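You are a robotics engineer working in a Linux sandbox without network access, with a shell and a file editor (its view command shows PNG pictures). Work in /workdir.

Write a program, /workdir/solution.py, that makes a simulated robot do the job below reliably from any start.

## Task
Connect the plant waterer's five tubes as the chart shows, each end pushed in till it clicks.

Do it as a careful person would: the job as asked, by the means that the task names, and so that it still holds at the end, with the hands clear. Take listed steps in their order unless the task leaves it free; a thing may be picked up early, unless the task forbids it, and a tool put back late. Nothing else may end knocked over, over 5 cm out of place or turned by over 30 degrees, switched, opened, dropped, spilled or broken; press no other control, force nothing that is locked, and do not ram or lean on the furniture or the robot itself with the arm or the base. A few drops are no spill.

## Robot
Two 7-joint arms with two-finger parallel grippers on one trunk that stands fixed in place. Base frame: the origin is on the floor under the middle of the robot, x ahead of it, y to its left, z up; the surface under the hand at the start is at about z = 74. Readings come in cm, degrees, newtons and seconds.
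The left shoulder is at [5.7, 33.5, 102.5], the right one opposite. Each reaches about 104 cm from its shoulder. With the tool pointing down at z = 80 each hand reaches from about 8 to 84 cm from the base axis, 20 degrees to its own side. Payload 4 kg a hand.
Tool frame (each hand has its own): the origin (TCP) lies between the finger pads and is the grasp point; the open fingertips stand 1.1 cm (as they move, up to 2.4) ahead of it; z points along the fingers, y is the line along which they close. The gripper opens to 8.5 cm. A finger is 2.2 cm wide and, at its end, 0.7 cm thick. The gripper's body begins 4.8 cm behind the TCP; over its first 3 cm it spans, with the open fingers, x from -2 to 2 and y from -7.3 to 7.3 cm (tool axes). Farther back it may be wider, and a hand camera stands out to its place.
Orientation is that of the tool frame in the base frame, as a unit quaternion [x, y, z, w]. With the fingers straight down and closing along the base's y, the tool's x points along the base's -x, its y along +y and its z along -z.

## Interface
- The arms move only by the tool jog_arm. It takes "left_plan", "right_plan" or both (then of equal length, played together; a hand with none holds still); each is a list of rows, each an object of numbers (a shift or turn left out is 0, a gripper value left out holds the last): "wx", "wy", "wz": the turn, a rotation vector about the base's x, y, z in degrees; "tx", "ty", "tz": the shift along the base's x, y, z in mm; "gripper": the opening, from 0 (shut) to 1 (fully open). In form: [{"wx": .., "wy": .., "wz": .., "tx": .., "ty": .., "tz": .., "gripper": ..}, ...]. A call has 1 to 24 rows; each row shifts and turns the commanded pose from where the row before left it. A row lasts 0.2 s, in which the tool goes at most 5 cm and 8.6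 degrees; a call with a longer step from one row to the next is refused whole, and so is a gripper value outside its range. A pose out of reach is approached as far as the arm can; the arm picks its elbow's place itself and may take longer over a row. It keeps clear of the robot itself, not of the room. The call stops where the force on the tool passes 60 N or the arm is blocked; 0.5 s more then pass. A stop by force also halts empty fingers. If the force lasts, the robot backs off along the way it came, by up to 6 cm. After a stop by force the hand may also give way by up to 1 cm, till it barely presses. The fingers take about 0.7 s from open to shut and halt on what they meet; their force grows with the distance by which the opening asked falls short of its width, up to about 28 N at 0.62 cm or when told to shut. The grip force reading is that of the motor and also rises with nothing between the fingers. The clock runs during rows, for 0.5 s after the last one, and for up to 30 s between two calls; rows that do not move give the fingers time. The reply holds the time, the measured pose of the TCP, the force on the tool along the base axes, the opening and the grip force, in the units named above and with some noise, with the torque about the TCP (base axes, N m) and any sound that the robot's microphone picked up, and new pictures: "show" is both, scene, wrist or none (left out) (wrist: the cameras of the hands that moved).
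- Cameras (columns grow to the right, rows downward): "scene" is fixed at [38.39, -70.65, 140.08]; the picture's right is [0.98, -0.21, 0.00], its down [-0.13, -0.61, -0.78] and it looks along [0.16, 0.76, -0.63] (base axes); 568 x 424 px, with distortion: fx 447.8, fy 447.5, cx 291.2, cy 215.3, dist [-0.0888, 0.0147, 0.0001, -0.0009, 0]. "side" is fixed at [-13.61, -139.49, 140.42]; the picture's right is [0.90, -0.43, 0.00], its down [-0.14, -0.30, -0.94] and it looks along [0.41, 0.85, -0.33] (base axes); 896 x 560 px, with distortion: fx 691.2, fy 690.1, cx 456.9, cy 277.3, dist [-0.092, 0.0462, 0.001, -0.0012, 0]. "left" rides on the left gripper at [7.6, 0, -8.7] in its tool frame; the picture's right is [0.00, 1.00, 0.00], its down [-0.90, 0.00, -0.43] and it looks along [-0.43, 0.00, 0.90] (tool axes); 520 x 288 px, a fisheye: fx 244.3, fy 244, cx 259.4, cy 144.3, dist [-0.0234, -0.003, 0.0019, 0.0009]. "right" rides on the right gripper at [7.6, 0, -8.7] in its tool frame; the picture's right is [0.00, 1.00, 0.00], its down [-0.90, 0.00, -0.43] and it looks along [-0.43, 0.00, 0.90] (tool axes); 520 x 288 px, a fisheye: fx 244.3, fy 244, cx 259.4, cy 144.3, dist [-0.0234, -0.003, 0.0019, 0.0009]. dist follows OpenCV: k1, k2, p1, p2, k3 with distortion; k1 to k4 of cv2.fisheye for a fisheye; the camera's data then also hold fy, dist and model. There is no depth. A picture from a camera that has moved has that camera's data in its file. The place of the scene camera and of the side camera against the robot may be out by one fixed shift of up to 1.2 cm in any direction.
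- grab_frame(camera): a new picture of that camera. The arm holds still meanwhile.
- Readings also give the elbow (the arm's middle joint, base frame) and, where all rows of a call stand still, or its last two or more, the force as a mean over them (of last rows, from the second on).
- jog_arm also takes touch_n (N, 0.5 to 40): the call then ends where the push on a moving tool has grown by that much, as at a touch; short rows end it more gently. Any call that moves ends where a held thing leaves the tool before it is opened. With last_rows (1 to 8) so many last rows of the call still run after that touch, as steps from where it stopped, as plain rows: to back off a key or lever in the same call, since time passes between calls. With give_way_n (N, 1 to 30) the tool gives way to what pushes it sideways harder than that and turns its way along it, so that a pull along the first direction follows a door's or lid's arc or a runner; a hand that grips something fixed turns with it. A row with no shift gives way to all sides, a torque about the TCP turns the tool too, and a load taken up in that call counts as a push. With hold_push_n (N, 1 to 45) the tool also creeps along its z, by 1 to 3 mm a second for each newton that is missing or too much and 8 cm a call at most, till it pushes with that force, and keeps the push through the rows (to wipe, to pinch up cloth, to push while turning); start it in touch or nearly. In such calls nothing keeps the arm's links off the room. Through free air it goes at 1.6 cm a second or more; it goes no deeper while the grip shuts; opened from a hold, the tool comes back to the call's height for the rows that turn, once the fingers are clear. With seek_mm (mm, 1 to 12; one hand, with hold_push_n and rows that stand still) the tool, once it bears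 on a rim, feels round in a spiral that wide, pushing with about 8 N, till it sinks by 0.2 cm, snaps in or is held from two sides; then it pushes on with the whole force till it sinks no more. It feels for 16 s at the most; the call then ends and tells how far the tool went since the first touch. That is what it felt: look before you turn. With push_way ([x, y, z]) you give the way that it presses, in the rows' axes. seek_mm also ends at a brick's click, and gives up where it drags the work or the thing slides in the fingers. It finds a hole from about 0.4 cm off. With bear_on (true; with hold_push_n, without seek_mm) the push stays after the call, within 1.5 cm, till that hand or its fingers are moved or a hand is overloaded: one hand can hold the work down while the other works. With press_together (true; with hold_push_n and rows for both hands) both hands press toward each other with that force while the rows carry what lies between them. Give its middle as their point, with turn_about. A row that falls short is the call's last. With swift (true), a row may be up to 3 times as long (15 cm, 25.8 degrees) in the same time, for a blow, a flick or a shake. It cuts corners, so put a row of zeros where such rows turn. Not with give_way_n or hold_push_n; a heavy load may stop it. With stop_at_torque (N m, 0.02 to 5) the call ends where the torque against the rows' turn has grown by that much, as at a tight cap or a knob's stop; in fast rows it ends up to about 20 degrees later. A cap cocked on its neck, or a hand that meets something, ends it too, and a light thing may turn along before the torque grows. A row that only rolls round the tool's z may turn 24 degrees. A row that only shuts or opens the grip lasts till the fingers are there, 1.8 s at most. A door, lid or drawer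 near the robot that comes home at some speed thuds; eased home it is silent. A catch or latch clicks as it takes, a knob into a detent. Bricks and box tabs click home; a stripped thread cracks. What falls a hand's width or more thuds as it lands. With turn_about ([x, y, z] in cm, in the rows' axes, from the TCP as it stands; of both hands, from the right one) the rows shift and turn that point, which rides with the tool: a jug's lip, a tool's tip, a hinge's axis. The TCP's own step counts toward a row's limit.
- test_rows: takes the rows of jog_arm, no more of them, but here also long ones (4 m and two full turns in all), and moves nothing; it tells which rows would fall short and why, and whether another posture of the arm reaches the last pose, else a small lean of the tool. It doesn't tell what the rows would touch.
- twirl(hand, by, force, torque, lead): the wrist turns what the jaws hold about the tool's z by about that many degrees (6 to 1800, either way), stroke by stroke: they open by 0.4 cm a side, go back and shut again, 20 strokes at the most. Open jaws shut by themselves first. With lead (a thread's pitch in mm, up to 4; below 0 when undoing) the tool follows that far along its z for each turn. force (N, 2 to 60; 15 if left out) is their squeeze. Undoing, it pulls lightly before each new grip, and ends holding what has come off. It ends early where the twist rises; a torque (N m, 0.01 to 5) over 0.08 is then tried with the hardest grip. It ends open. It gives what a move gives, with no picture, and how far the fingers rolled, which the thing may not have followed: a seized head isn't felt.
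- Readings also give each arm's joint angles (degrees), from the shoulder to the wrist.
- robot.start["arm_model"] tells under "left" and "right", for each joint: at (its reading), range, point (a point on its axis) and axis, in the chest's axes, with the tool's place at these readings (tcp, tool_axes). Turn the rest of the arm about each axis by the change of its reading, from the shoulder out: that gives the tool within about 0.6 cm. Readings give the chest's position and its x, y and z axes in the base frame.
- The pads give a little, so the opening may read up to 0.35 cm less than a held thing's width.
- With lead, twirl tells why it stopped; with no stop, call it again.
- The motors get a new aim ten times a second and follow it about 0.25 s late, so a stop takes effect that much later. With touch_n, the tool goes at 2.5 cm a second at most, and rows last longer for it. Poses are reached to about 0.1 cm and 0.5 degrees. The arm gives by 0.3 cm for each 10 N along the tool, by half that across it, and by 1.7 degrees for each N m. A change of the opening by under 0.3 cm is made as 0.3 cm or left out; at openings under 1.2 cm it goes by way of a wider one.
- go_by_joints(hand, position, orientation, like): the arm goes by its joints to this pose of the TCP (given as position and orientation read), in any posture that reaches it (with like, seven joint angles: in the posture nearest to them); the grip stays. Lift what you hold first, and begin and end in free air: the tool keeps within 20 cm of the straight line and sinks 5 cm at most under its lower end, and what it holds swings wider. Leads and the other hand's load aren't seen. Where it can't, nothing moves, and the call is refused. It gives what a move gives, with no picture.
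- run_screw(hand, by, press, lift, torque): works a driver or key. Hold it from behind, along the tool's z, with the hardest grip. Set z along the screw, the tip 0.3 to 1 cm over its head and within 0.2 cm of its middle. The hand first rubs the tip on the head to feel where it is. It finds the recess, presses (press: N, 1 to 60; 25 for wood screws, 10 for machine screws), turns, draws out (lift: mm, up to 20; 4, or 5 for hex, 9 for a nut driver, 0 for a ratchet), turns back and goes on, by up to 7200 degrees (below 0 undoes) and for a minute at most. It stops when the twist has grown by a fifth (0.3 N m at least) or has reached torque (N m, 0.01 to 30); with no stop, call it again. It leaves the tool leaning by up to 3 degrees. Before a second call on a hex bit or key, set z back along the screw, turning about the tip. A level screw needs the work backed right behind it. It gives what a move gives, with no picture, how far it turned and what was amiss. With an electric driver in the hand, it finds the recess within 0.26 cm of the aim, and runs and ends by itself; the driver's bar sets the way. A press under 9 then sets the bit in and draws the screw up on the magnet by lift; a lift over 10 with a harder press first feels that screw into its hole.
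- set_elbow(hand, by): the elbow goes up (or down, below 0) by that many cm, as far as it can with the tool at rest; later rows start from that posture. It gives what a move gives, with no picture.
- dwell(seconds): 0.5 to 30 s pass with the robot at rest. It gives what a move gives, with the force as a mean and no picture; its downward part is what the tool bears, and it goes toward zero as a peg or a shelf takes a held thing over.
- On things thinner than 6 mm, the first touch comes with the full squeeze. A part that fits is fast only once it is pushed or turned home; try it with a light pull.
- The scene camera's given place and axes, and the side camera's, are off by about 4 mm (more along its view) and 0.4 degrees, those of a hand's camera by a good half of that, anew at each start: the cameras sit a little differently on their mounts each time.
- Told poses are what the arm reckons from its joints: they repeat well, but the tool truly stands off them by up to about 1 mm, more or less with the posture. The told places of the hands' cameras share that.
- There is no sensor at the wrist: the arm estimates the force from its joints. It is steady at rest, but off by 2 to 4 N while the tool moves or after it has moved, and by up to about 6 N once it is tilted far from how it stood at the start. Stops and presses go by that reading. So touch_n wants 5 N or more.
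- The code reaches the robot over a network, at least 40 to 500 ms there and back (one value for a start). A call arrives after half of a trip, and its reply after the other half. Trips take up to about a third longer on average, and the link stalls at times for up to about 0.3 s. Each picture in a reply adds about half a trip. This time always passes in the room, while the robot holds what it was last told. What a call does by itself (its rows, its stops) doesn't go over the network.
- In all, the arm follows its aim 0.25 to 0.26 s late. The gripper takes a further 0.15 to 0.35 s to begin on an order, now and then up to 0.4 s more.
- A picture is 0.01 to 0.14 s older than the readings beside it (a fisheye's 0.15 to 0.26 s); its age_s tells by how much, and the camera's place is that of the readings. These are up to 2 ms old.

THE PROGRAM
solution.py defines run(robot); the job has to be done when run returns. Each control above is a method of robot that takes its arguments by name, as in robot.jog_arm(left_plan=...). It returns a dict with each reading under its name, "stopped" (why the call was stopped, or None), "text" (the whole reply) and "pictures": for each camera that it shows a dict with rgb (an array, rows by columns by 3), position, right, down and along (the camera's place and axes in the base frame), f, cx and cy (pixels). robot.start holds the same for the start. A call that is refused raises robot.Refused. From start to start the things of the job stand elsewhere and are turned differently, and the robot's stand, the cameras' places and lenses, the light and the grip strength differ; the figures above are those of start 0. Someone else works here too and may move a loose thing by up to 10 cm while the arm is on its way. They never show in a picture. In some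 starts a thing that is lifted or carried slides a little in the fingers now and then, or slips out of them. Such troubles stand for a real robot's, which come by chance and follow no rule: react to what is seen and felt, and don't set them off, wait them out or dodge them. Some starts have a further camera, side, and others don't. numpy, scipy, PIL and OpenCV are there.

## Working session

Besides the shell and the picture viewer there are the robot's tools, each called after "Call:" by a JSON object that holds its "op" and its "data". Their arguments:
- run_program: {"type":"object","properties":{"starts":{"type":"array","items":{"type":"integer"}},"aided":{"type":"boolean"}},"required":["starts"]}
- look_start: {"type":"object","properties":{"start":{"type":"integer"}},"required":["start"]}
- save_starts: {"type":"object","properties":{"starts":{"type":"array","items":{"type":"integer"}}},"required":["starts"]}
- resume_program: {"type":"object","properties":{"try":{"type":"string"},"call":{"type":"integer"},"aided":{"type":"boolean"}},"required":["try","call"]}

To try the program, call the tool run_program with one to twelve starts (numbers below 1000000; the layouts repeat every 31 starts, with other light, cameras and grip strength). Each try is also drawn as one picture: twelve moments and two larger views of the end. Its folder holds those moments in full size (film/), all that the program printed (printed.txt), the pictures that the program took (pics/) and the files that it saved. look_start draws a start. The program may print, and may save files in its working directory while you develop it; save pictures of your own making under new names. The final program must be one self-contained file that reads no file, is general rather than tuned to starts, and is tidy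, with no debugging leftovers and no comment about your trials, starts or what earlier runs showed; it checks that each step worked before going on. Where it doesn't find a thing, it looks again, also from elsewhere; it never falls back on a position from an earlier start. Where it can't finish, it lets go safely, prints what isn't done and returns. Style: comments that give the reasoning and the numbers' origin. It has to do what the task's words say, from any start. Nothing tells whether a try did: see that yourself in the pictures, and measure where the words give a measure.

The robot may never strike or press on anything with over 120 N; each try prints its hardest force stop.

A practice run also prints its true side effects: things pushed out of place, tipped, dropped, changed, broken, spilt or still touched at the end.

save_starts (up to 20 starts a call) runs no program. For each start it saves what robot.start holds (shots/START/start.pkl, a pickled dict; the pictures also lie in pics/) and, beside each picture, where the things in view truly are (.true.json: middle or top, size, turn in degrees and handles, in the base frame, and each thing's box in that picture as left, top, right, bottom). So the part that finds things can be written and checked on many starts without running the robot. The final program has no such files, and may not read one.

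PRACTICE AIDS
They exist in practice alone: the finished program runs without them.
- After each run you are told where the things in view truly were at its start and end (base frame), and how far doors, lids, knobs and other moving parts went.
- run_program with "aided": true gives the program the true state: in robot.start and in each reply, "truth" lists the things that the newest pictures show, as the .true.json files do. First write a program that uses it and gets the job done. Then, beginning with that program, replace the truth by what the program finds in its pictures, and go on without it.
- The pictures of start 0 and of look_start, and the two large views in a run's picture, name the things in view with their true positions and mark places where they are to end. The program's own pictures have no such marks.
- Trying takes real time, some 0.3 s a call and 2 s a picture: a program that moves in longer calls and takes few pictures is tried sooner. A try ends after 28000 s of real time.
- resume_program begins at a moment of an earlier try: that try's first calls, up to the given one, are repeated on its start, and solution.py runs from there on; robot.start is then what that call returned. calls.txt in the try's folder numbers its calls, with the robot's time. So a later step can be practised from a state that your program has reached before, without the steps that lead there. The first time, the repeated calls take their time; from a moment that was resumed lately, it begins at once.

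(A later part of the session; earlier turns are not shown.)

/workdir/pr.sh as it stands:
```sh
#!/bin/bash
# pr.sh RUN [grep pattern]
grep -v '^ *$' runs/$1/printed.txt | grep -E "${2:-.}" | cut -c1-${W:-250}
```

```bash
cd /workdir; cat src/d_task.py | sed -n 1,330p
```

```text
# ---------------------------------------------------------------------------- the job

# The chart: each tube's port on the pump, the part and port at its far end, and the hand that
# serves the pump. The other hand comes from its own side, so the inner ports go first.
CHART = {"red": ("1", "trough", "ROCKET", "right"), "yellow": ("2", "trough", "PARSLEY", "right"),
         "green": ("4", "trough", "OREGANO", "left"), "blue": ("3", "trough", "CHARD", "left"),
         "black": ("IN", "tank", "TANK", "right")}

LYING = TABLE + BARREL_R        # height of a plug on the table
ABOVE = 101.0                   # a TCP this high clears the finished tubes, which arch up to 97
LEVEL = np.array([heading(a) for a in range(0, 360, 10)])
PICK_OPENING = 2.8              # 0.7 cm to either side of a barrel, and still narrow among tubes
# Where the fingers may come down, in cm along a plug, and their opening. With another plug close
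# beside it, they come down narrowly where there is room and then slide up to the barrel.
ENTRIES = [(0.0, PICK_OPENING)] + [(along, 1.9) for along in (0.0, 1.2, -1.2, 2.4, -2.4, 3.6, -3.6)]
TETHERED = 92.0                 # no higher goes a TCP with a tube that is fast in the light pump
RELEASE = 2.2                   # frees a seated plug without reaching the plants 2 cm from it
# For pushing, the fingers cross the barrel at this angle: the tube then passes the hand's body,
# and the pads bear on a line long enough to keep the plug from tipping.
SLANT = 35.0
# The barrel's middle in that grip. It is 1.1 cm over the port when seated, and the pads' lowest
# corner is then 0.4 cm clear of the port.
HOLD = np.array([0.25, 0.0, 2.1])
IN_MOUTH = 0.65                 # how deep a spigot goes into its port before the catch
# A port's funnel catches a spigot 0.25 cm off. These shifts (cm back toward the hand's camera,
# and sideways) are tried in turn; the camera's line of sight is the least certain direction.
SHIFTS = ((0, 0), (0.27, 0), (-0.27, 0), (0, 0.25), (0, -0.25), (0.55, 0), (-0.55, 0))
# Points on the outside of a hand at PICK_OPENING, in the tool's frame: the corners of fingers,
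# links and body (z, half sizes along x and y), and the camera.
HAND = np.array([[x * wide, y * long, z] for z, wide, long in
                 ((0, 1.1, 2.3), (-2.2, 1.4, 4.6), (-4.3, 1.9, 5.6), (-6.4, 2, 6.6), (-9, 2, 6.6), (-9, 3.8, 3))
                 for x in (1, -1) for y in (1, -1)] + [[9.5, y, -7.5] for y in (2.5, -2.5)])


def shifted(pose, offset):
    """The pose moved along its own axes."""
    return pose[0] + pose[1] @ offset, pose[1]


def raised(pose, height):
    return np.r_[pose[0][:2], height], pose[1]


def slant_pose(plug, out, slant=SLANT, hold=HOLD):
    """The hand on a plug, coming from the side out, with its fingers slanting toward the spigot."""
    out = unit(out - out @ plug.axis * plug.axis)
    cos, sin = np.cos(np.radians(slant)), np.sin(np.radians(slant))
    x, z = sin * plug.axis + cos * out, cos * plug.axis - sin * out
    axes = np.column_stack([x, np.cross(z, x), z])
    return plug.place - axes @ hold, axes


def grasps(plug):
    """The ways to pick up a plug, as (slant, pose). Square across it is best. Leaning back over
    the tube keeps the hand's wide links off tall things beside the plug."""
    if plug.axis[2] < -0.7:         # it hangs or stands on its spigot
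        return [(SLANT, slant_pose(plug, heading(a))) for a in range(90, 271, 30)]
    # The shut fingertips are at z = 2.37 and stay 0.2 cm or more over what the plug lies on.
    place, axes = slant_pose(plug, Z, 90, np.array([0, 0, 2.0]))
    found = [(90, (place, axes * [-1, -1, 1]))]
    for slant, ahead in ((55, 0.4), (45, 0.45), (35, 0.3)):
        cos, sin = np.cos(np.radians(slant)), np.sin(np.radians(slant))
        hold = [-1.1, 0, 2.37] + 0.5 * np.array([cos, 0, -sin]) + ahead * np.array([sin, 0, cos])
        found.append((slant, slant_pose(plug, Z, slant, hold)))
    return found


def footprint(pose, opening, plug):
    """Where the fingers stand low enough to meet a barrel that lies beside this plug."""
    finger = grid([-1.1, opening / 2 + 0.15, 0], [1.1, opening / 2 + 0.7, 2.37], (0.44, 0.27, 0.59)).reshape(-1, 3)
    points = pose[0] + np.r_[finger, finger * [1, -1, 1]] @ pose[1].T
    return points[points[:, 2] < plug.place[2] + 0.8] * [1, 1, 0] + plug.place[2] * Z


def slant_of(held):
    """The angle from the fingers to a held plug's spigot; above 0 toward the camera."""
    return float(np.degrees(np.arctan2(held.axis[0], held.axis[2])))


def spare(held):
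    """How much farther a held plug stands out of the fingers than in the grip for pushing."""
    return float((held.place - HOLD) @ held.axis)


class Job(Rig):
    """A tube is lifted by one plug, so that the other hangs spigot down. The free hand takes that
    one in the grip for pushing; then the first plug is let hang and taken likewise. Both hands
    carry the plugs to their ports and push them home, the pump's first.

    What comes next always follows from what the hands hold, so the job goes on after a mishap.
    """

    def __init__(self, robot):
        super().__init__(robot)
        self.parts = make_parts()
        self.todo = list(CHART)
        self.seated = {}            # by colour: the place of its plug in the pump
        self.tried = []             # grasps begun, as (place, slant, entry), so as not to repeat a bad one
        self.ghosts = []            # places where a closer look showed no plug to pick up
        self.undone = {}            # by colour: what is amiss with a tube that was given up
        self.misses = 0             # mishaps since the last step that worked
        self.choose(self.todo[0])

    def choose(self, colour):
        self.colour = colour
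        self.near = self.left if CHART[colour][3] == "left" else self.right
        self.far = self.other(self.near)

    def home(self, arm):
        """The azimuth from which a hand takes a hanging plug. At right angles to each other the
        hands stay apart, and each is turned as it will be at its port."""
        return 180 - 5 * arm.side if arm is self.near else 92 * arm.side

    def holders(self):
        return [arm for arm in (self.near, self.far) if arm.held]

    def check_grips(self):
        """A barrel reads 1.35 to 1.41 cm between the pads."""
        for arm in self.holders():
            if not 1.2 < arm.opening < 1.6:
                arm.held = None
                raise Mishap(f"the {arm.name} hand has no hold of the plug")

    def let_go(self, arm, opening):
        self.grip(arm, opening)
        arm.held = None

    def park(self, arm):
        self.travel(arm, (np.array([42, 27 * arm.side, 114.0]), tool_axes(self.home(arm), 20)), FULL_OPENING)

    # ------------------------------------------------------------------------ finding

    def survey(self):
        """Finds each camera's place on its hand, and the pump, the trough and the tank."""
        shots = {arm: [] for arm in self.arms}
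        for x, tilt in ((38, 0), (45, 22)):
            for arm in self.arms:
                self.travel(arm, (np.array([x, 16 * arm.side, 109.0]), tool_axes(180, tilt)), FULL_OPENING)
                shots[arm].append((self.bare_look(arm), arm.pose))
                arm.grey = shots[arm][0][0].grey
        views = []
        for arm in self.arms:
            arm.mount, share = find_mount(*zip(*shots[arm]))
            dbg('mount', arm.mount, share)
            for view, (place, axes) in shots[arm]:
                view.eye += axes @ arm.mount
                for corners in finger_bodies(FULL_OPENING):
                    view.hide(place + corners @ axes.T)
                views.append(view)
        for x, y in ((50, 14), (36, 20), (56, 22)):
            if self.find_parts(views):
                return
            for arm in self.arms:
                self.travel(arm, (np.array([x, y * arm.side, 112.0]), tool_axes(180, 12)))
                views.append(self.look(arm))
        raise Mishap("the pump, the trough or the tank isn't in sight")

    def find_parts(self, views):
        """The pump stands within reach of both hands, and the others within a tube's length of it."""
        pump = self.parts["pump"]
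        for name, low, high in (("pump", (25, -25), (65, 25)), ("trough", (4, -20), (26, 12)), ("tank", (0, 8), (28, 38))):
            part, origin = self.parts[name], np.zeros(2) if name == "pump" else pump.place[:2]
            score, part.place, part.yaw = part.match(views, origin + low, origin + high)
            dbg(name, score, part.place, part.yaw)
            if score < 0.55:
                return False
        return True

    def recheck(self, part, view):
        """Follows a part that has been moved: it then matches better somewhere else. Chance
        matches reach 0.6, so such a one has to be clearly better."""
        spot = part.place[:2]
        there = part.match([view], spot - 1.2, spot + 1.2, part.yaw + np.array([-3, 0, 3]))[0]
        score, place, yaw = part.match([view], spot - 12, spot + 12)
        dbg('recheck', there, score, place - part.place, yaw - part.yaw)
        if score > max(there + (0.02 if score > 0.62 else 0.08), 0.45):
            part.place, part.yaw = place, yaw

    def settle(self, views, colour, plug):
        """Fits a plug; the table gives the height of one that lies on it better than the pictures."""
        fitted = refine_plug(views, colour, plug)
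        if fitted.place[2] < LYING + 0.3:
            fitted = refine_plug(views, colour, Plug([*fitted.place[:2], LYING], fitted.axis), (0.6, 0.6, 0.03))
        return fitted

    def loose_plugs(self, views, colour, places, axes):
        """Over 0.8 of a plug's outline meets an edge, and under 0.7 for a tube's bend or a shadow."""
        plugs = [self.settle(views, colour, plug) for plug in find_plugs(views, colour, places, axes, 4)
                 if plug.score > 0.55 and max(tail_score(view, colour, plug) for view in views) > 0.55]
        barred = self.ghosts + ([self.seated[colour]] if colour in self.seated else [])
        return [plug for plug in plugs if plug.score > 0.72 and all(dist(plug.place, spot) > 2 for spot in barred)]

    def next_tube(self):
        """Looks over the table for the next tube, and gives one of its plugs. A tube that lies
        on others goes before them."""
        first = self.right if self.todo[0] in ("red", "yellow") else self.left
        colours = [self.colour] if self.colour in self.seated and self.colour in self.todo else self.todo
        pump, views = self.parts["pump"].place * [1, 1, 0], {first: [], self.other(first): []}

        def room(arm, top, step):
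            return grid(pump + [-NEAR_EDGE, 22 * arm.side - 24, LYING], pump + [22, 22 * arm.side + 24, top], step)

        # From 42 cm up, and leaning a little, a camera sees whole tubes up to the table's edge.
        axes = tool_axes(180, -10)
        for x, y in ((-10, 22), (-3, 13)):
            for arm in views:
                self.park(self.other(arm))
                self.travel(arm, (pump + [x, y * arm.side, TABLE + 42] - axes @ CAMERA, axes), FULL_OPENING)
                views[arm].append(view := self.look(arm))
                self.recheck(self.parts["pump"], view)
                places = room(arm, LYING, 0.15).reshape(-1, 3)
                found = {c: plugs[0] for c in colours if (plugs := self.loose_plugs([view], c, places, LEVEL))}
                under = {c: lies_under(view, c, [o for o in found if o != c], places - 0.3 * Z) for c in found}
                dbg('found', {c: (found[c].place[:2], round(found[c].score, 2), round(under[c], 2)) for c in found})
                if found:
                    self.choose(min(found, key=lambda c: max(under[c], 0.45)))
                    return found[self.colour]
        # None lies flat on the table, so each hand's two pictures are searched in depth.
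        for arm in views:
            for colour in colours:
                for plug in self.loose_plugs(views[arm], colour, room(arm, 88, 0.3), directions(-Z, 125, 15)):
                    self.choose(colour)
                    return plug
        self.ghosts = []
        raise Mishap("no loose plug is in sight")

    # ------------------------------------------------------------------------ taking

    def best_grasp(self, arm, views, plugs):
        """The plug, pose and entry that leave the hand most room. In the costs, 1 is about as bad
        as a finger on a tube, or as one corner of the hand in some thing."""
        options = []
        for plug in plugs:
            crowds = [crowding(view, plug.place) for view in views]
            # Where a tube crosses itself, the spigot of its lower strand is raised; lifting that
            # one would hook the other.
            own = 2 * max(0.9 - plug.score, 0) + 8 * np.clip(plug.axis[2], 0, 0.15)
            for slant, (place, axes) in grasps(plug):
                lean = angle_between(-Z, axes[:, 2])
                # A tube that is fast in the pump can't hang, so its grip has to do for the push.
                if lean > 50 or self.colour in self.seated and slant > 45:
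                    continue
                places = place + np.outer([along for along, _ in ENTRIES], plug.axis * [1, 1, 0])
                hands = places[:, None] + HAND @ axes.T
                bumps = (np.min([clutter(view, hands, self.parts) for view in views], axis=0)
                         + sum(ramp(part.gap(hands), 1.3, -1.3) for part in self.parts.values())).sum(1)
                for entry, start, bump in zip(ENTRIES, places, np.maximum(bumps, bumps[0])):
                    spots = footprint((start, axes), entry[1], plug)
                    crowd = np.mean([view.at(image, spots) for view, image in zip(views, crowds)], axis=0).max()
                    again = sum((s == slant) + (e == entry) for spot, s, e in self.tried if dist(spot, plug.place) < 1.5)
                    cost = own + 0.02 * lean + bump + 5 * crowd ** 3 + 0.2 * abs(entry[0]) + again
                    options.append((cost + 0.3 * (entry != ENTRIES[0]), plug, slant, (place, axes), entry))
        options.sort(key=lambda option: option[0])
        dbg('grasps', [(o[1].place[:2].round(), o[2], o[4], round(float(o[0]), 1)) for o in options[:5]])
        for _, plug, slant, pose, entry in options[:12]:
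            if arm.reaches(shifted(pose, [0, 0, -7])):
                self.tried.append((plug.place, slant, entry))
                return plug, pose, entry
        return None

    def pick_up(self, seen):
        tethered = self.colour in self.seated
        arm = self.far if tethered else self.left if seen.place[1] > self.parts["pump"].place[1] else self.right
        self.park(self.other(arm))
        views = []
        for side in (5, -5):
            over = raised((seen.place, tool_axes(azimuth_of(-seen.axis))), ABOVE)
            self.travel(arm, shifted(over, [0, side, 0]), PICK_OPENING)
            views.append(self.look(arm))
        axes = directions(Z, 180, 11)
        axes = axes[abs(np.arcsin(axes[:, 2]) - np.arcsin(seen.axis[2])) < 0.5]
        places = grid(np.maximum(seen.place - [7, 7, 1.5], [0, -99, LYING - 0.4]), seen.place + [7, 7, 1.6], 0.2)
        grasp = self.best_grasp(arm, views, self.loose_plugs(views, self.colour, places, axes))
        if not grasp:
            self.ghosts.append(seen.place)
            raise Mishap("no plug lies there within reach")
        plug, (place, axes), (along, opening) = grasp
        held = Plug((plug.place - place) @ axes, plug.axis @ axes)

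        # A last look from near by tells that the plug is still there, and places it better.
        near = shifted((place + along * plug.axis * [1, 1, 0], axes), [0, 0, -7])
        self.travel(arm, raised(near, ABOVE), opening)
        self.feel(arm, near)
        views.append(self.look(arm))
        if not shows(views[-1], self.colour, plug):
            raise Mishap("the plug is no longer there")
        closer = self.settle(views, self.colour, plug)
        dbg('near', along, opening, plug.place, closer.place, closer.axis, closer.score, 'true', true_near(self.colour, plug.place))
        place = place + closer.place - plug.place
        self.feel(arm, (place + along * closer.axis * [1, 1, 0], axes), 1.0)
        if along:
            self.feel(arm, (place, axes), 1.0)
        self.grip(arm, 0)
        arm.held, arm.ready = held, tethered
        dbg('picked', state(arm), held.place, true_held(self.colour, arm))
        self.check_grips()
        if tethered:
            self.move({arm: raised(arm.pose, max(TETHERED, arm.place[2] + 2))}, 2)
        else:
            self.draw_out(arm)
        self.check_grips()

    def draw_out(self, arm):
        """Takes the tube up. Tubes that lie on it slide off toward its loop, so it is first drawn
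        away from the table's edge, and from the things that stand 30 cm or more beside the pump."""
        self.move({arm: raised(arm.pose, arm.place[2] + 8)}, 2)
        ahead, aside = (arm.place - self.parts["pump"].place)[:2] * [1, arm.side]
        way = np.array([np.clip((-2 if aside > 17 else -8) - ahead, 0, 8), -arm.side * np.clip(aside - 20, 0, 8), 0])
        for place in arm.place + np.outer([1, 0.5], way):
            if min(part.gap(place + HAND @ arm.axes.T).min() for part in self.parts.values()) > 2:
                self.feel(arm, (place, arm.axes), must_arrive=False)
                break
        self.move({arm: raised(arm.pose, ABOVE + 2)}, 2)
        # High enough for the free plug to pass over the parts, and out of the other hand's way.
        spin = lean_and_spin(arm.axes)[1]
        self.travel(arm, (np.array([46, 21 * arm.side, 119.0]), tool_axes(spin, 10, 100 * arm.side)))

    def hanging_pose(self, holder):
        """The holder's pose, the point around which the free plug then hangs, and the way from
        there back toward the holder.

        The offsets are those of the 31 cm tube under its own weight, as seen in pictures. The
        stations leave the free plug 5 cm over the finished tubes and both arms well within reach.
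        """
        taker, slant = self.other(holder), slant_of(holder.held)
        if slant < 0:
            back = self.home(taker) - 90 * holder.side
            below = np.array([50, 0, 102.5]) if taker is self.far else np.array([52, 4 * holder.side, 102.5])
```

```bash
cd /workdir; cat src/d_task.py | sed -n 331,640p; cat dev.py; cat f1.py
```

```text
            return (below + 9.2 * heading(back) + 18.8 * Z, tool_axes(back + 180, 30, back)), below, back
        back = self.home(holder) + 10 * np.sign(wrap(self.home(taker) - self.home(holder)))
        below = np.array([47, -2 * taker.side, 102.5]) - 4.4 * heading(self.home(taker))
        return (below + 7.6 * heading(back) + 15 * Z, tool_axes(back, slant - SLANT - 3)), below, back

    def hanging_plug(self, views, places, axes, least=0.65):
        for plug in find_plugs(views, self.colour, places, axes, 3):
            plug = refine_plug(views, self.colour, plug)
            dbg('fit', plug.score)
            if plug.score > least:
                return plug
        return None

    def spot_hanging(self, arm, below, back):
        """Finds the hanging plug in two pictures from afar."""
        holder, out, views = self.other(arm), heading(self.home(arm)), []
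        afar = below + 10.8 * out + 10 * Z, tool_axes(self.home(arm), SLANT)
        self.travel(arm, shifted(afar, [0, 4, 0]), FULL_OPENING)
        self.wait(2.0)              # the plug stops swinging
        views.append(self.look(arm))
        self.move({arm: shifted(afar, [0, -4, 0])})
        views.append(self.look(arm))
        dbg('viewed', state(*self.arms), true_held(self.colour, holder))
        self.check_grips()
        # A tube keeps some of the bends it is given, so one that was handled may hang far off.
        box = 4.5 + 3 * abs(out)
        usual = grid(below - box, below + box, 0.22), directions(0.32 * heading(back) - Z, 25, 8)
        wide = grid(below - [12, 12, 14], below + [12, 12, 8], 0.3), directions(-Z, 100, 11)
        return self.hanging_plug(views, *usual, 0.72) or self.hanging_plug(views, *wide)

    def take_hanging(self, arm):
        """The free hand takes the hanging plug in the grip for pushing."""
        holder, out = self.other(arm), heading(self.home(arm))
        pose, below, back = self.hanging_pose(holder)
        if dist(pose[0], holder.place) > 1:
            self.travel(holder, pose)
        self.check_grips()
        plug = self.spot_hanging(arm, below, back)
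        dbg('hanging', below, *(plug and (plug.place, plug.axis, plug.score, 'true', true_near(self.colour, plug.place)) or ()))
        if (rise := min(below[2] - plug.place[2], 10) if plug else 8) > 3:
            # It hangs among the finished tubes. To go higher, the wrist has to lean toward its shoulder.
            lean = turn(np.cross(Z, holder.points[1] - holder.place), 1.5 * rise)
            self.move({holder: (holder.place + rise * Z, lean @ holder.axes)}, 2, must_arrive=False)
            plug = self.spot_hanging(arm, below, back)
            dbg('raised', rise, *(plug and (plug.place, plug.axis, plug.score, 'true', true_near(self.colour, plug.place)) or ()))
        if not plug:
            raise Mishap("the hanging plug isn't in sight")

        # It may still creep, so two pictures from near by count alone, with a last one from
        # between the fingers.
        views = []
        for side in (-3.8, 3.8):
            self.feel(arm, shifted(slant_pose(plug, out), [0, side, -6.5]))
            views.append(self.look(arm))
        plug = self.hanging_plug(views, grid(plug.place - 1.5, plug.place + 1.5, 0.15), directions(plug.axis, 12, 5))
        if not plug:
            raise Mishap("the hanging plug has moved")
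        dbg('close', plug.place, plug.axis, plug.score, 'true', true_near(self.colour, plug.place) - plug.place)
        self.move({arm: shifted(slant_pose(plug, out), [0, 0, -5])}, opening={arm: 4.0})
        self.move({arm: slant_pose(plug, out)}, 1.5)
        views.append(self.look(arm))
        if not shows(views[-1], self.colour, plug):
            raise Mishap("the hanging plug isn't between the fingers")
        held = arm.to_tool(refine_plug(views, self.colour, plug))
        self.grip(arm, 0)
        arm.held, arm.ready = Plug(held.place * [1, 0, 1], held.axis * [1, 0, 1]), True     # the pads centre it
        dbg('took', state(arm), arm.held.place, 'true', true_held(self.colour, arm))
        self.check_grips()

    def let_hang(self, arm):
        """Lets this hand's plug hang from the other hand, from close by so that it swings little."""
        holder, out = self.other(arm), heading(self.home(arm))
        pose, below, _ = self.hanging_pose(holder)
        self.move({holder: pose, arm: (below + 11.5 * out + 5 * Z, arm.axes)}, 2)
        dbg('swap', state(*self.arms), true_held(self.colour, holder))
        self.check_grips()
        self.let_go(arm, FULL_OPENING)
        self.move({arm: (below + 16 * out + 12 * Z + (8 * arm.side * Y if arm is self.near else 0), arm.axes)})

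    def lay_down(self, arm):
        """Puts the held plug on the table beside the pump. A loose tube then runs away from the
        table's edge, and one that is fast in the pump arches back from a plug that points ahead."""
        tethered, pump = self.colour in self.seated, self.parts["pump"].place * [1, 1, 0]
        spot = pump + [2 if tethered else -8, 19 * arm.side, 0]
        axes = tool_axes(180 * ((slant_of(arm.held) > 0) != tethered))
        self.travel(arm, (spot + (TETHERED if tethered else 119) * Z, axes))
        self.feel(arm, (spot + (LYING + 3) * Z, axes), must_arrive=False)
        self.let_go(arm, PICK_OPENING)

    # ------------------------------------------------------------------------ plugging in

    def target(self, arm):
        inlet, part, outlet, _ = CHART[self.colour]
        return (self.parts["pump"], inlet) if arm is self.near else (self.parts[part], outlet)

    def port(self, arm):
        part, name = self.target(arm)
        return part.port(name)

    def approach(self, arm):
        """The azimuth toward which a hand leans at its port. At the trough it is 22 degrees off
        the row, which keeps the far finger off the plant behind the port."""
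        part = self.target(arm)[0]
        if arm is self.near:
            return 180 + part.yaw
        return part.yaw + 112 * arm.side if part is self.parts["trough"] else 95 * arm.side

    def over_port(self, arm, height, back=0.0, side=0.0):
        """The pose that holds the plug upright with its spigot so high over the port."""
        azimuth = self.approach(arm)
        axes = tool_axes(azimuth, slant_of(arm.held))
        tip = self.port(arm) + height * Z + back * heading(azimuth) + side * heading(azimuth + 90)
        return tip - axes @ arm.held.tip, axes

    def find_ports(self, arms):
        """Carries the plugs toward their ports, and finds these and the plugs in pictures on the way."""
        def high():
            return {arm: self.over_port(arm, 100 - self.port(arm)[2], 2.5) for arm in arms}

        # Nearly upright, or else from where it is parked, the pump's hand sees the parts whole,
        # which tells one port from the next.
        both, poses = len(arms) == 2, high()
        if both:
            self.move({**poses, self.near: (poses[self.near][0] + 3 * Z, tool_axes(self.approach(self.near), 15))}, 2)
            self.check_grips()
        view = self.look(self.near)
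        for arm in arms:
            self.recheck(self.target(arm)[0], view)
        dbg('over', state(*self.arms), *[true_held(self.colour, a) for a in self.arms])
        if both:
            self.move(high(), 2)
        shots = {arm: [] for arm in arms}
        for height, side in ((10 if both else 5.5, 0), (4.5, 3.5), (4.5, -3.5)):
            self.move({arm: self.over_port(arm, height, 2.5, side) for arm in arms}, 2, may_unwind=not both)
            self.check_grips()
            for arm in arms:
                shots[arm].append((self.look(arm), arm.to_room(arm.held)))
        for arm in arms:
            views, plugs = zip(*shots[arm])
            place, share = find_port(views, self.port(arm), 1.5)
            dbg('port', self.port(arm), place, share)
            if share < 0.5 + 0.2 * dist(place[:2], self.port(arm)[:2]):     # a port has 0.7 or more
                raise Mishap("a port isn't where it should be")
            part = self.target(arm)[0]
            part.place = part.place + (place - self.port(arm)) * [1, 1, 0]
            slide = slide_of(views, self.colour, plugs)
            dbg('slide', arm.name, slide, 'true', (true_held(self.colour, arm) - arm.held.place) @ arm.held.axis)
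            if abs(slide) > 0.22:   # less is within the measure's scatter
                arm.held = Plug(arm.held.place + slide * arm.held.axis, arm.held.axis)
            # Farther back the spigot can't get into the mouth; farther out the pads barely hold.
            if both and abs(spare(arm.held)) > 0.8:
                arm.ready = False
                raise Mishap(f"the plug has slid in the {arm.name} hand")

    def depth(self, arm):
        """How deep the spigot is in its port: 0 on the rim and 1 at home."""
        return self.port(arm)[2] - arm.to_room(arm.held).tip[2]

    def push(self, arm, force):
        """One push, which eases off once it has reached the force. The rows lean a little toward
        the shoulder, as the arm gives the other way when it presses."""
        step = 2.0 * (0.17 * unit((arm.points[1] - arm.place) * [1, 1, 0]) - Z)
        self.jog({arm: [dict(zip(("tx", "ty", "tz"), map(float, step)))] * 16}, touch_n=force)
        dbg('pushed', arm.name, arm.to_room(arm.held).tip - self.port(arm), arm.force, arm.opening, self.clicks, true_held(self.colour, arm))

    def regrip(self, arm):
        """Takes a plug anew while it stands in the port's mouth. One that doesn't stand there
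        gets away, and is then taken again as it hangs."""
        self.grip(arm, RELEASE)
        arm.held = Plug(arm.held.place - spare(arm.held) * arm.held.axis, arm.held.axis)
        self.move({arm: raised(arm.pose, arm.place[2] + self.depth(arm) - IN_MOUTH)}, 0.5, must_arrive=False)
        self.grip(arm, 0)
        dbg('regrip', arm.held.place, true_held(self.colour, arm), [(e['centre'], e['tilt']) for e in SPY.ends(self.colour)])
        self.check_grips()

    def push_home(self, arm):
        """Pushes till the plug clicks, which takes some 16 N, and tells whether it did.

        A plug that bears on the rim or jams aslant is eased up and shifted. Once in the mouth it
        is never pulled out, for it sticks there hard enough to lift the pump.
        """
        clicks = self.clicks
        for attempt, (back, side) in enumerate(SHIFTS):
            if attempt:
                dbg('shift', back, side)
                self.move({arm: self.over_port(arm, min(0.25 - self.depth(arm), 0.3), back, side)}, 0.5,
                          must_arrive=False)
            for again in (False, True):
                if self.clicks == clicks:
                    self.push(arm, 22 if attempt < 2 else 28)
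                if self.clicks > clicks:
                    return True
                self.check_grips()
                # With the plug too far back in the fingers, their tips meet the port before it is home.
                bottomed = self.depth(arm) - spare(arm.held) > 1.1
                if again or not (bottomed or self.depth(arm) > 0.35 and attempt in (2, 4, 6)):
                    break
                self.regrip(arm)
        if self.depth(arm) > 0.35:
            return False
        arm.ready = self.colour in self.seated      # if it can, it takes the plug anew
        raise Mishap("the plug doesn't go into its port")

    def plug_in(self):
        arms = self.holders()
        self.find_ports(arms)
        for height, back, speed in ((4.0, 2.5, 2), (3.5, 0, 2), (0.4, 0, 1)):
            self.move({arm: self.over_port(arm, height, back) for arm in arms}, speed)
        dbg('hover', state(*self.arms), *[true_held(self.colour, a) for a in self.arms])
        self.check_grips()
        for arm in arms:
            if not self.push_home(arm):
                self.undone[self.colour] = "has an end that didn't click"
            self.let_go(arm, RELEASE)
            self.seated.setdefault(self.colour, self.port(arm) + 1.1 * Z)
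        self.todo.remove(self.colour)
        dbg('DONE', self.colour)
        self.withdraw()

    # ------------------------------------------------------------------------ the whole

    def withdraw(self):
        """Takes the hands up and apart. An empty one first backs out the way it came."""
        empty = [arm for arm in self.arms if not arm.held]
        for arm in empty:
            if arm.opening < RELEASE - 0.3:
                self.grip(arm, PICK_OPENING)
        if backing := [arm for arm in empty if arm.place[2] < ABOVE or arm.opening < 8 and self.other(arm).held]:
            self.move({arm: shifted(arm.pose, [0, 0, -6]) for arm in backing}, 1.5, must_arrive=False)
        goals = {}
        for arm in self.arms:
            height = TETHERED if arm.held and self.colour in self.seated else ABOVE + 3
            if arm.place[2] < height:
                lean, spin = lean_and_spin(arm.axes)
                goals[arm] = raised((arm.place, tool_axes(spin, min(np.degrees(np.linalg.norm(lean)), 25))), height)
        if goals:
            self.move(goals, 3, must_arrive=False)
        if len(empty) == 2:
            self.move({arm: (np.array([44, 25 * arm.side, 112.0]), tool_axes(lean_and_spin(arm.axes)[1]))
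                       for arm in self.arms}, may_unwind=True, must_arrive=False)
        elif empty and self.colour in self.seated:
            self.park(empty[0])

    def step(self):
        holders = self.holders()
        if not holders:
            self.pick_up(self.next_tube())
        elif self.misses >= 3 or self.colour not in self.todo:      # begin this tube anew
            self.let_hang(holders[0]) if len(holders) == 2 else self.lay_down(holders[0])
            self.withdraw()
            if self.holders():
                return
        elif len(holders) == 1 and self.colour not in self.seated:
            self.take_hanging(self.other(holders[0]))
        elif not all(arm.ready for arm in holders):
            self.let_hang(next(arm for arm in holders if not arm.ready))
        else:
            self.plug_in()
        self.misses = 0

    def connect_all(self):
        mishaps, shaken = dict.fromkeys(CHART, 0), False
        while (self.todo or self.holders()) and sum(mishaps.values()) < 60:
            try:
                if shaken:
                    shaken = False
                    self.withdraw()
                self.step()
            except (Mishap, self.robot.Refused) as mishap:
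                colour = self.colour if self.colour in self.todo or self.holders() or not self.todo else self.todo[0]
                print(f"{colour} tube: {mishap}")
                dbg('MISHAP', mishap, state(*self.arms))
                shaken, self.misses = True, self.misses + 1
                mishaps[colour] += 1
                if mishaps[colour] >= 10 and colour in self.todo:
                    self.todo.remove(colour)
                    self.undone[colour] = "is in the pump only" if colour in self.seated else "isn't connected"
        self.undone.update(dict.fromkeys(self.todo, "isn't connected"))
        if shaken or self.holders():
            for arm in self.holders():
                self.let_go(arm, PICK_OPENING)
            with contextlib.suppress(Mishap, self.robot.Refused):
                self.withdraw()


def run(robot):
    job = Job(robot)
    try:
        job.survey()
    except Mishap as mishap:
        print(f"Not done, no tube is connected: {mishap}.")
        return
    job.connect_all()
    for colour, fault in job.undone.items():
        print(f"Not done: the {colour} tube {fault}.")
    if not job.undone:
        print("All five tubes are connected; each end clicked.")


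import pickle, time as _time, traceback
class Spy:
    def __init__(s, robot):
        s._r=robot; s.start=robot.start; s.Refused=robot.Refused; s.log=[('start',{},robot.start)]; s.truth=robot.start.get('truth',[]); s.t=0; s.seen={}; s.watch(robot.start)
    def __getattr__(s,n):
        f=getattr(s._r,n)
        def g(**k):
            r=f(**k); s.log.append((n,k,r)); s.truth=r.get('truth',s.truth); s.t=r.get('time_s',s.t)
            snd=[l for l in r['text'].split('\n') if not l.startswith(('left_','right_','chest','time_s','taken','stopped')) and 'joints allow' not in l]
            if n!='test_rows' and (r.get('stopped') or snd): print(f'   [{len(s.log)-1} {s.t}]',n,'stopped:',r.get('stopped'),'|',snd)
            s.watch(r)
            return r
        return g
    def watch(s,r):
        hands=[np.array(r[a+'_position']) for a in('left','right') if a+'_position' in r]
        for t in r.get('truth',[]):
            if 'connector' in t['name'] or 'centre' not in t: continue
            c=np.array(t['centre']); old=s.seen.setdefault(t['name'],[])
            if 'tube' in t['name'] and (c[2]>75.2 or old and old[0][2]>75.2): s.seen[t['name']]=[c]; continue
            if not old and 'tube' not in t['name']: print(f'   [{len(s.log)-1} {s.t}] NEW',t['name'],c)
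            if old and min(dist(c,o) for o in old)>1.2:
                print(f'   [{len(s.log)-1} {s.t}] MOVED',t['name'],old[0],'->',c,'hands',*hands); old.clear()
            if not old or min(dist(c,o) for o in old)>1.2: old.append(c)
    def ends(s,col): return [t for t in s.truth if t['name']==col+' tube connector']
    def save(s): pickle.dump(s.log,open('log.pkl','wb'))
np.set_printoptions(precision=2,suppress=True,linewidth=220)
SPY=None
def dbg(*a):
    print(f'[{len(SPY.log)-1} {SPY.t:.0f}s]',*[round(x,2) if isinstance(x,float) else x for x in a])
def true_near(col,p):
    E=SPY.ends(col)
    return np.array(min((e['centre'] for e in E),key=lambda c:dist(c,p))) if E else np.full(3,np.nan)
def true_held(col,arm): return (true_near(col,arm.place)-arm.place)@arm.axes
def state(*arms): return ' | '.join(f'{a.name[0]} {a.place} F{a.force} w{a.opening} q{a.joints.round().astype(int)}' for a in arms)
_run=run
def run(robot):
    global SPY
    SPY=spy=Spy(robot); t0=_time.time()
    try: _run(spy)
    except Exception: print(traceback.format_exc())
    finally: spy.save(); print('.'+' '*2950); print('real',round(_time.time()-t0),'sim',spy.t,'calls',len(spy.log)-1)

# fault: every hanging plug is taken 0.55..0.7 cm too far toward its spigot; every other time unknowingly
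_sp=slant_pose; _take=Job.take_hanging; N=[0]
def take(self,arm):
    global slant_pose
    N[0]+=1; d=(0.55,0.62,0.7)[N[0]%3]; ax=np.array([np.sin(np.radians(35)),0,np.cos(np.radians(35))])
    slant_pose=lambda plug,out: _sp(plug,out,35.0,HOLD-d*ax)
    try: _take(self,arm)
    finally: slant_pose=_sp
    if N[0]//2%2: arm.held=Plug(arm.held.place+d*arm.held.axis,arm.held.axis)
Job.take_hanging=take
```

```bash
cd /workdir; for s in 125 127 128 129 131 132 133 134 138 143 149 152; do echo == $s; W=200 ./pr.sh 026_start$s 'MISHAP|regrip|isn|refused|lay|Not done' | head -12; done
```

```text
== 125
== 127
[320 739s] MISHAP the left hand has no hold of the plug l [49.57 30.31 76.71] F[-0.59  1.11 -0.71] w0.58 q[-24  51 -45 105  48  48 149] | r [ 41.99 -26.96 114.02] F[ 0.44 -1.51 -1.01] w8.51 q[ -63   1
== 128
== 129
== 131
== 132
== 133
== 134
[248 552s] MISHAP the left hand has no hold of the plug l [33.18 16.88 77.36] F[-2.35 -0.63  9.69] w1.12 q[ -4  43 -46 127  53  35  98] | r [ 41.95 -27.08 114.01] F[-0.04  0.91  0.15] w8.52 q[ -63   1
== 138
== 143
== 149
== 152
```

```bash
cd /workdir; W=260 ./pr.sh 026_start127 | awk -F'[][ ]+' '{print}' | grep -n -B9 -A10 MISHAP | cut -c1-260; echo; W=260 ./pr.sh 026_start134 | grep -n -B9 -A10 MISHAP; for s in 125 127 128 129 131 132 133 134 138 143 149 152; do echo -n "$s shifts: "; W=200 ./pr.sh 026_start$s '\] shift' | wc -l; done; ls runs/026_start127 runs/026_start127/film
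```

```text
127-   [298 642.1] jog_arm stopped: stopped in row 16 (left hand): the force on the tool changed by as much as was asked; the commanded pose now lies on the row's line, as far along as the tool got | ['heard: snap']
128-[298 642s] pushed left [ 0.11  0.07 -0.91] [-1.3  1.3  2. ] 1.41 8 [nan nan nan]
129-[299 643s] DONE black
130-[306 667s] recheck 0.59 0.59 [-0.3 -0.1  0. ] 0.0
131-[306 667s] found {'blue': (array([50.2, 31.8]), 0.94, 0.0)}
132-[314 720s] grasps [(array([49., 30.]), 90, (3.6, 1.9), 2.1), (array([49., 30.]), 90, (-3.6, 1.9), 3.3), (array([50., 32.]), 90, (3.6, 1.9), 4.6), (array([50., 32.]), 90, (2.4, 1.9), 4.9), (array([49., 30.]), 55, (3.6, 1.9), 5.0)]
133-[317 731s] near 3.6 1.9 [49.4  30.27 74.7 ] [49.45 30.33 74.71] [ 0.97 -0.24 -0.05] 0.94 true [nan nan nan]
134-[320 739s] picked l [49.57 30.31 76.71] F[-0.59  1.11 -0.71] w0.58 q[-24  51 -45 105  48  48 149] [-0.  0.  2.] [nan nan nan]
135-blue tube: the left hand has no hold of the plug
136:[320 739s] MISHAP the left hand has no hold of the plug l [49.57 30.31 76.71] F[-0.59  1.11 -0.71] w0.58 q[-24  51 -45 105  48  48 149] | r [ 41.99 -26.96 114.02] F[ 0.44 -1.51 -1.01] w8.51 q[ -63   19  -77   84    0   86 -105]
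137-[327 750s] recheck 0.59 0.59 [-0.3 -0.1  0. ] 0.0
138-[327 750s] found {'blue': (array([46.52, 30.93]), 1.0, 0.0)}
139-[332 756s] grasps [(array([47., 31.]), 90, (2.4, 1.9), 3.5), (array([47., 31.]), 90, (3.6, 1.9), 3.8), (array([47., 31.]), 90, (0.0, 1.9), 3.8), (array([47., 31.]), 90, (1.2, 1.9), 4.1), (array([47., 31.]), 45, (-2.4, 1.9), 4.7)]
140-[335 766s] near 2.4 1.9 [46.59 30.97 74.69] [46.63 31.01 74.69] [ 0.95 -0.31  0.  ] 0.95 true [nan nan nan]
141-[338 774s] picked l [46.65 31.03 76.71] F[0.31 0.45 0.89] w1.41 q[-32  53 -53 113  60  48 141] [-0.  0.  2.] [nan nan nan]
142-[349 806s] viewed l [ 40.78   0.29 121.32] F[-0.7  1.5 -0.2] w1.34 q[ 10  21 -75  73  51  94 -74] | r [ 53.6  -10.9  112.49] F[-1.8  0.9 -0.7] w8.51 q[ -29   35  -65   73    1   72 -118] [nan nan nan]
143-[349 806s] fit 1.0
144-[349 806s] hanging [ 50.    0.  102.5] [ 50.    -4.26 102.81] [-0.33 -0.05 -0.94] 1.0 true [nan nan nan]
145-[353 814s] fit 1.0
146-[353 814s] close [ 49.97  -4.31 102.84] [-0.32 -0.04 -0.95] 1.0 true [nan nan nan]

96-   [228 507.2] jog_arm stopped: stopped in row 15 (right hand): the force on the tool changed by as much as was asked; the commanded pose now lies on the row's line, as far along as the tool got | ['heard: snap']
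97-[228 507s] pushed right [ 0.03  0.02 -0.99] [ 3.7  0.5 -0.9] 1.4 6 [nan nan nan]
98-[229 508s] DONE green
99-[237 524s] recheck 0.62 0.62 [0.  0.2 0. ] 0.0
100-[237 524s] found {'blue': (array([32.87, 21.57]), 1.0, 0.63), 'black': (array([41.29, 15.38]), 1.0, 0.98)}
101-[243 535s] grasps [(array([33., 17.]), 90, (0.0, 2.8), 0.1), (array([33., 17.]), 55, (0.0, 2.8), 0.6), (array([33., 17.]), 90, (0.0, 1.9), 0.8), (array([33., 17.]), 45, (0.0, 2.8), 0.8), (array([33., 17.]), 90, (-1.2, 1.9), 1.1)]
102-[246 546s] near 0.0 2.8 [32.98 17.13 74.71] [32.98 17.18 74.73] [ 1.    0.   -0.06] 0.99 true [nan nan nan]
103-[248 552s] picked l [33.18 16.88 77.36] F[-2.35 -0.63  9.69] w1.12 q[ -4  43 -46 127  53  35  98] [0. 0. 2.] [nan nan nan]
104-blue tube: the left hand has no hold of the plug
105:[248 552s] MISHAP the left hand has no hold of the plug l [33.18 16.88 77.36] F[-2.35 -0.63  9.69] w1.12 q[ -4  43 -46 127  53  35  98] | r [ 41.95 -27.08 114.01] F[-0.04  0.91  0.15] w8.52 q[ -63   19  -77   85    0   86 -105]
106-[255 564s] recheck 0.63 0.63 [0.  0.2 0. ] 0.0
107-[255 564s] found {'blue': (array([32.97, 16.93]), 1.0, 0.78), 'black': (array([41.49, 15.36]), 1.0, 1.0)}
108-[260 572s] grasps [(array([33., 17.]), 55, (0.0, 1.9), 1.5), (array([33., 17.]), 55, (0.0, 2.8), 1.7), (array([33., 17.]), 45, (0.0, 1.9), 1.7), (array([33., 17.]), 55, (1.2, 1.9), 1.7), (array([33., 17.]), 55, (-1.2, 1.9), 1.7)]
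109-[263 584s] near 3.6 1.9 [32.92 21.56 74.7 ] [33.   21.58 74.69] [1.   0.01 0.03] 1.0 true [nan nan nan]
110-[266 593s] picked l [33.07 21.63 76.79] F[-0.41  1.36  0.31] w1.36 q[ -8  40 -42 133  61  30  95] [ 0. -0.  2.] [nan nan nan]
111-[277 624s] viewed l [ 40.8    0.34 121.3 ] F[-1.1  2.6 -1.5] w1.36 q[ 11  21 -75  72  50  94 -74] | r [ 53.62 -10.96 112.39] F[-0.6 -0.6  1.1] w8.52 q[ -29   35  -65   73    1   72 -118] [nan nan nan]
112-[277 624s] fit 1.0
113-[277 624s] hanging [ 50.    0.  102.5] [ 51.31   3.73 102.41] [-0.29  0.07 -0.95] 1.0 true [nan nan nan]
114-[281 635s] fit 1.0
115-[281 635s] close [ 51.23   3.68 102.47] [-0.29  0.08 -0.95] 1.0 true [nan nan nan]
125 shifts: 0
127 shifts: 0
128 shifts: 0
129 shifts: 2
131 shifts: 0
132 shifts: 0
133 shifts: 0
134 shifts: 0
138 shifts: 0
143 shifts: 0
149 shifts: 0
152 shifts: 0
runs/026_start127:
calls.txt
film
film.png
log.pkl
pics
printed.txt
solution.py

runs/026_start127/film:
00_0s.png
01_32s.png
02_81s.png
03_115s.png
04_162s.png
05_205s.png
06_288s.png
07_372s.png
08_515s.png
09_638s.png
10_841s.png
11_893s.png
```

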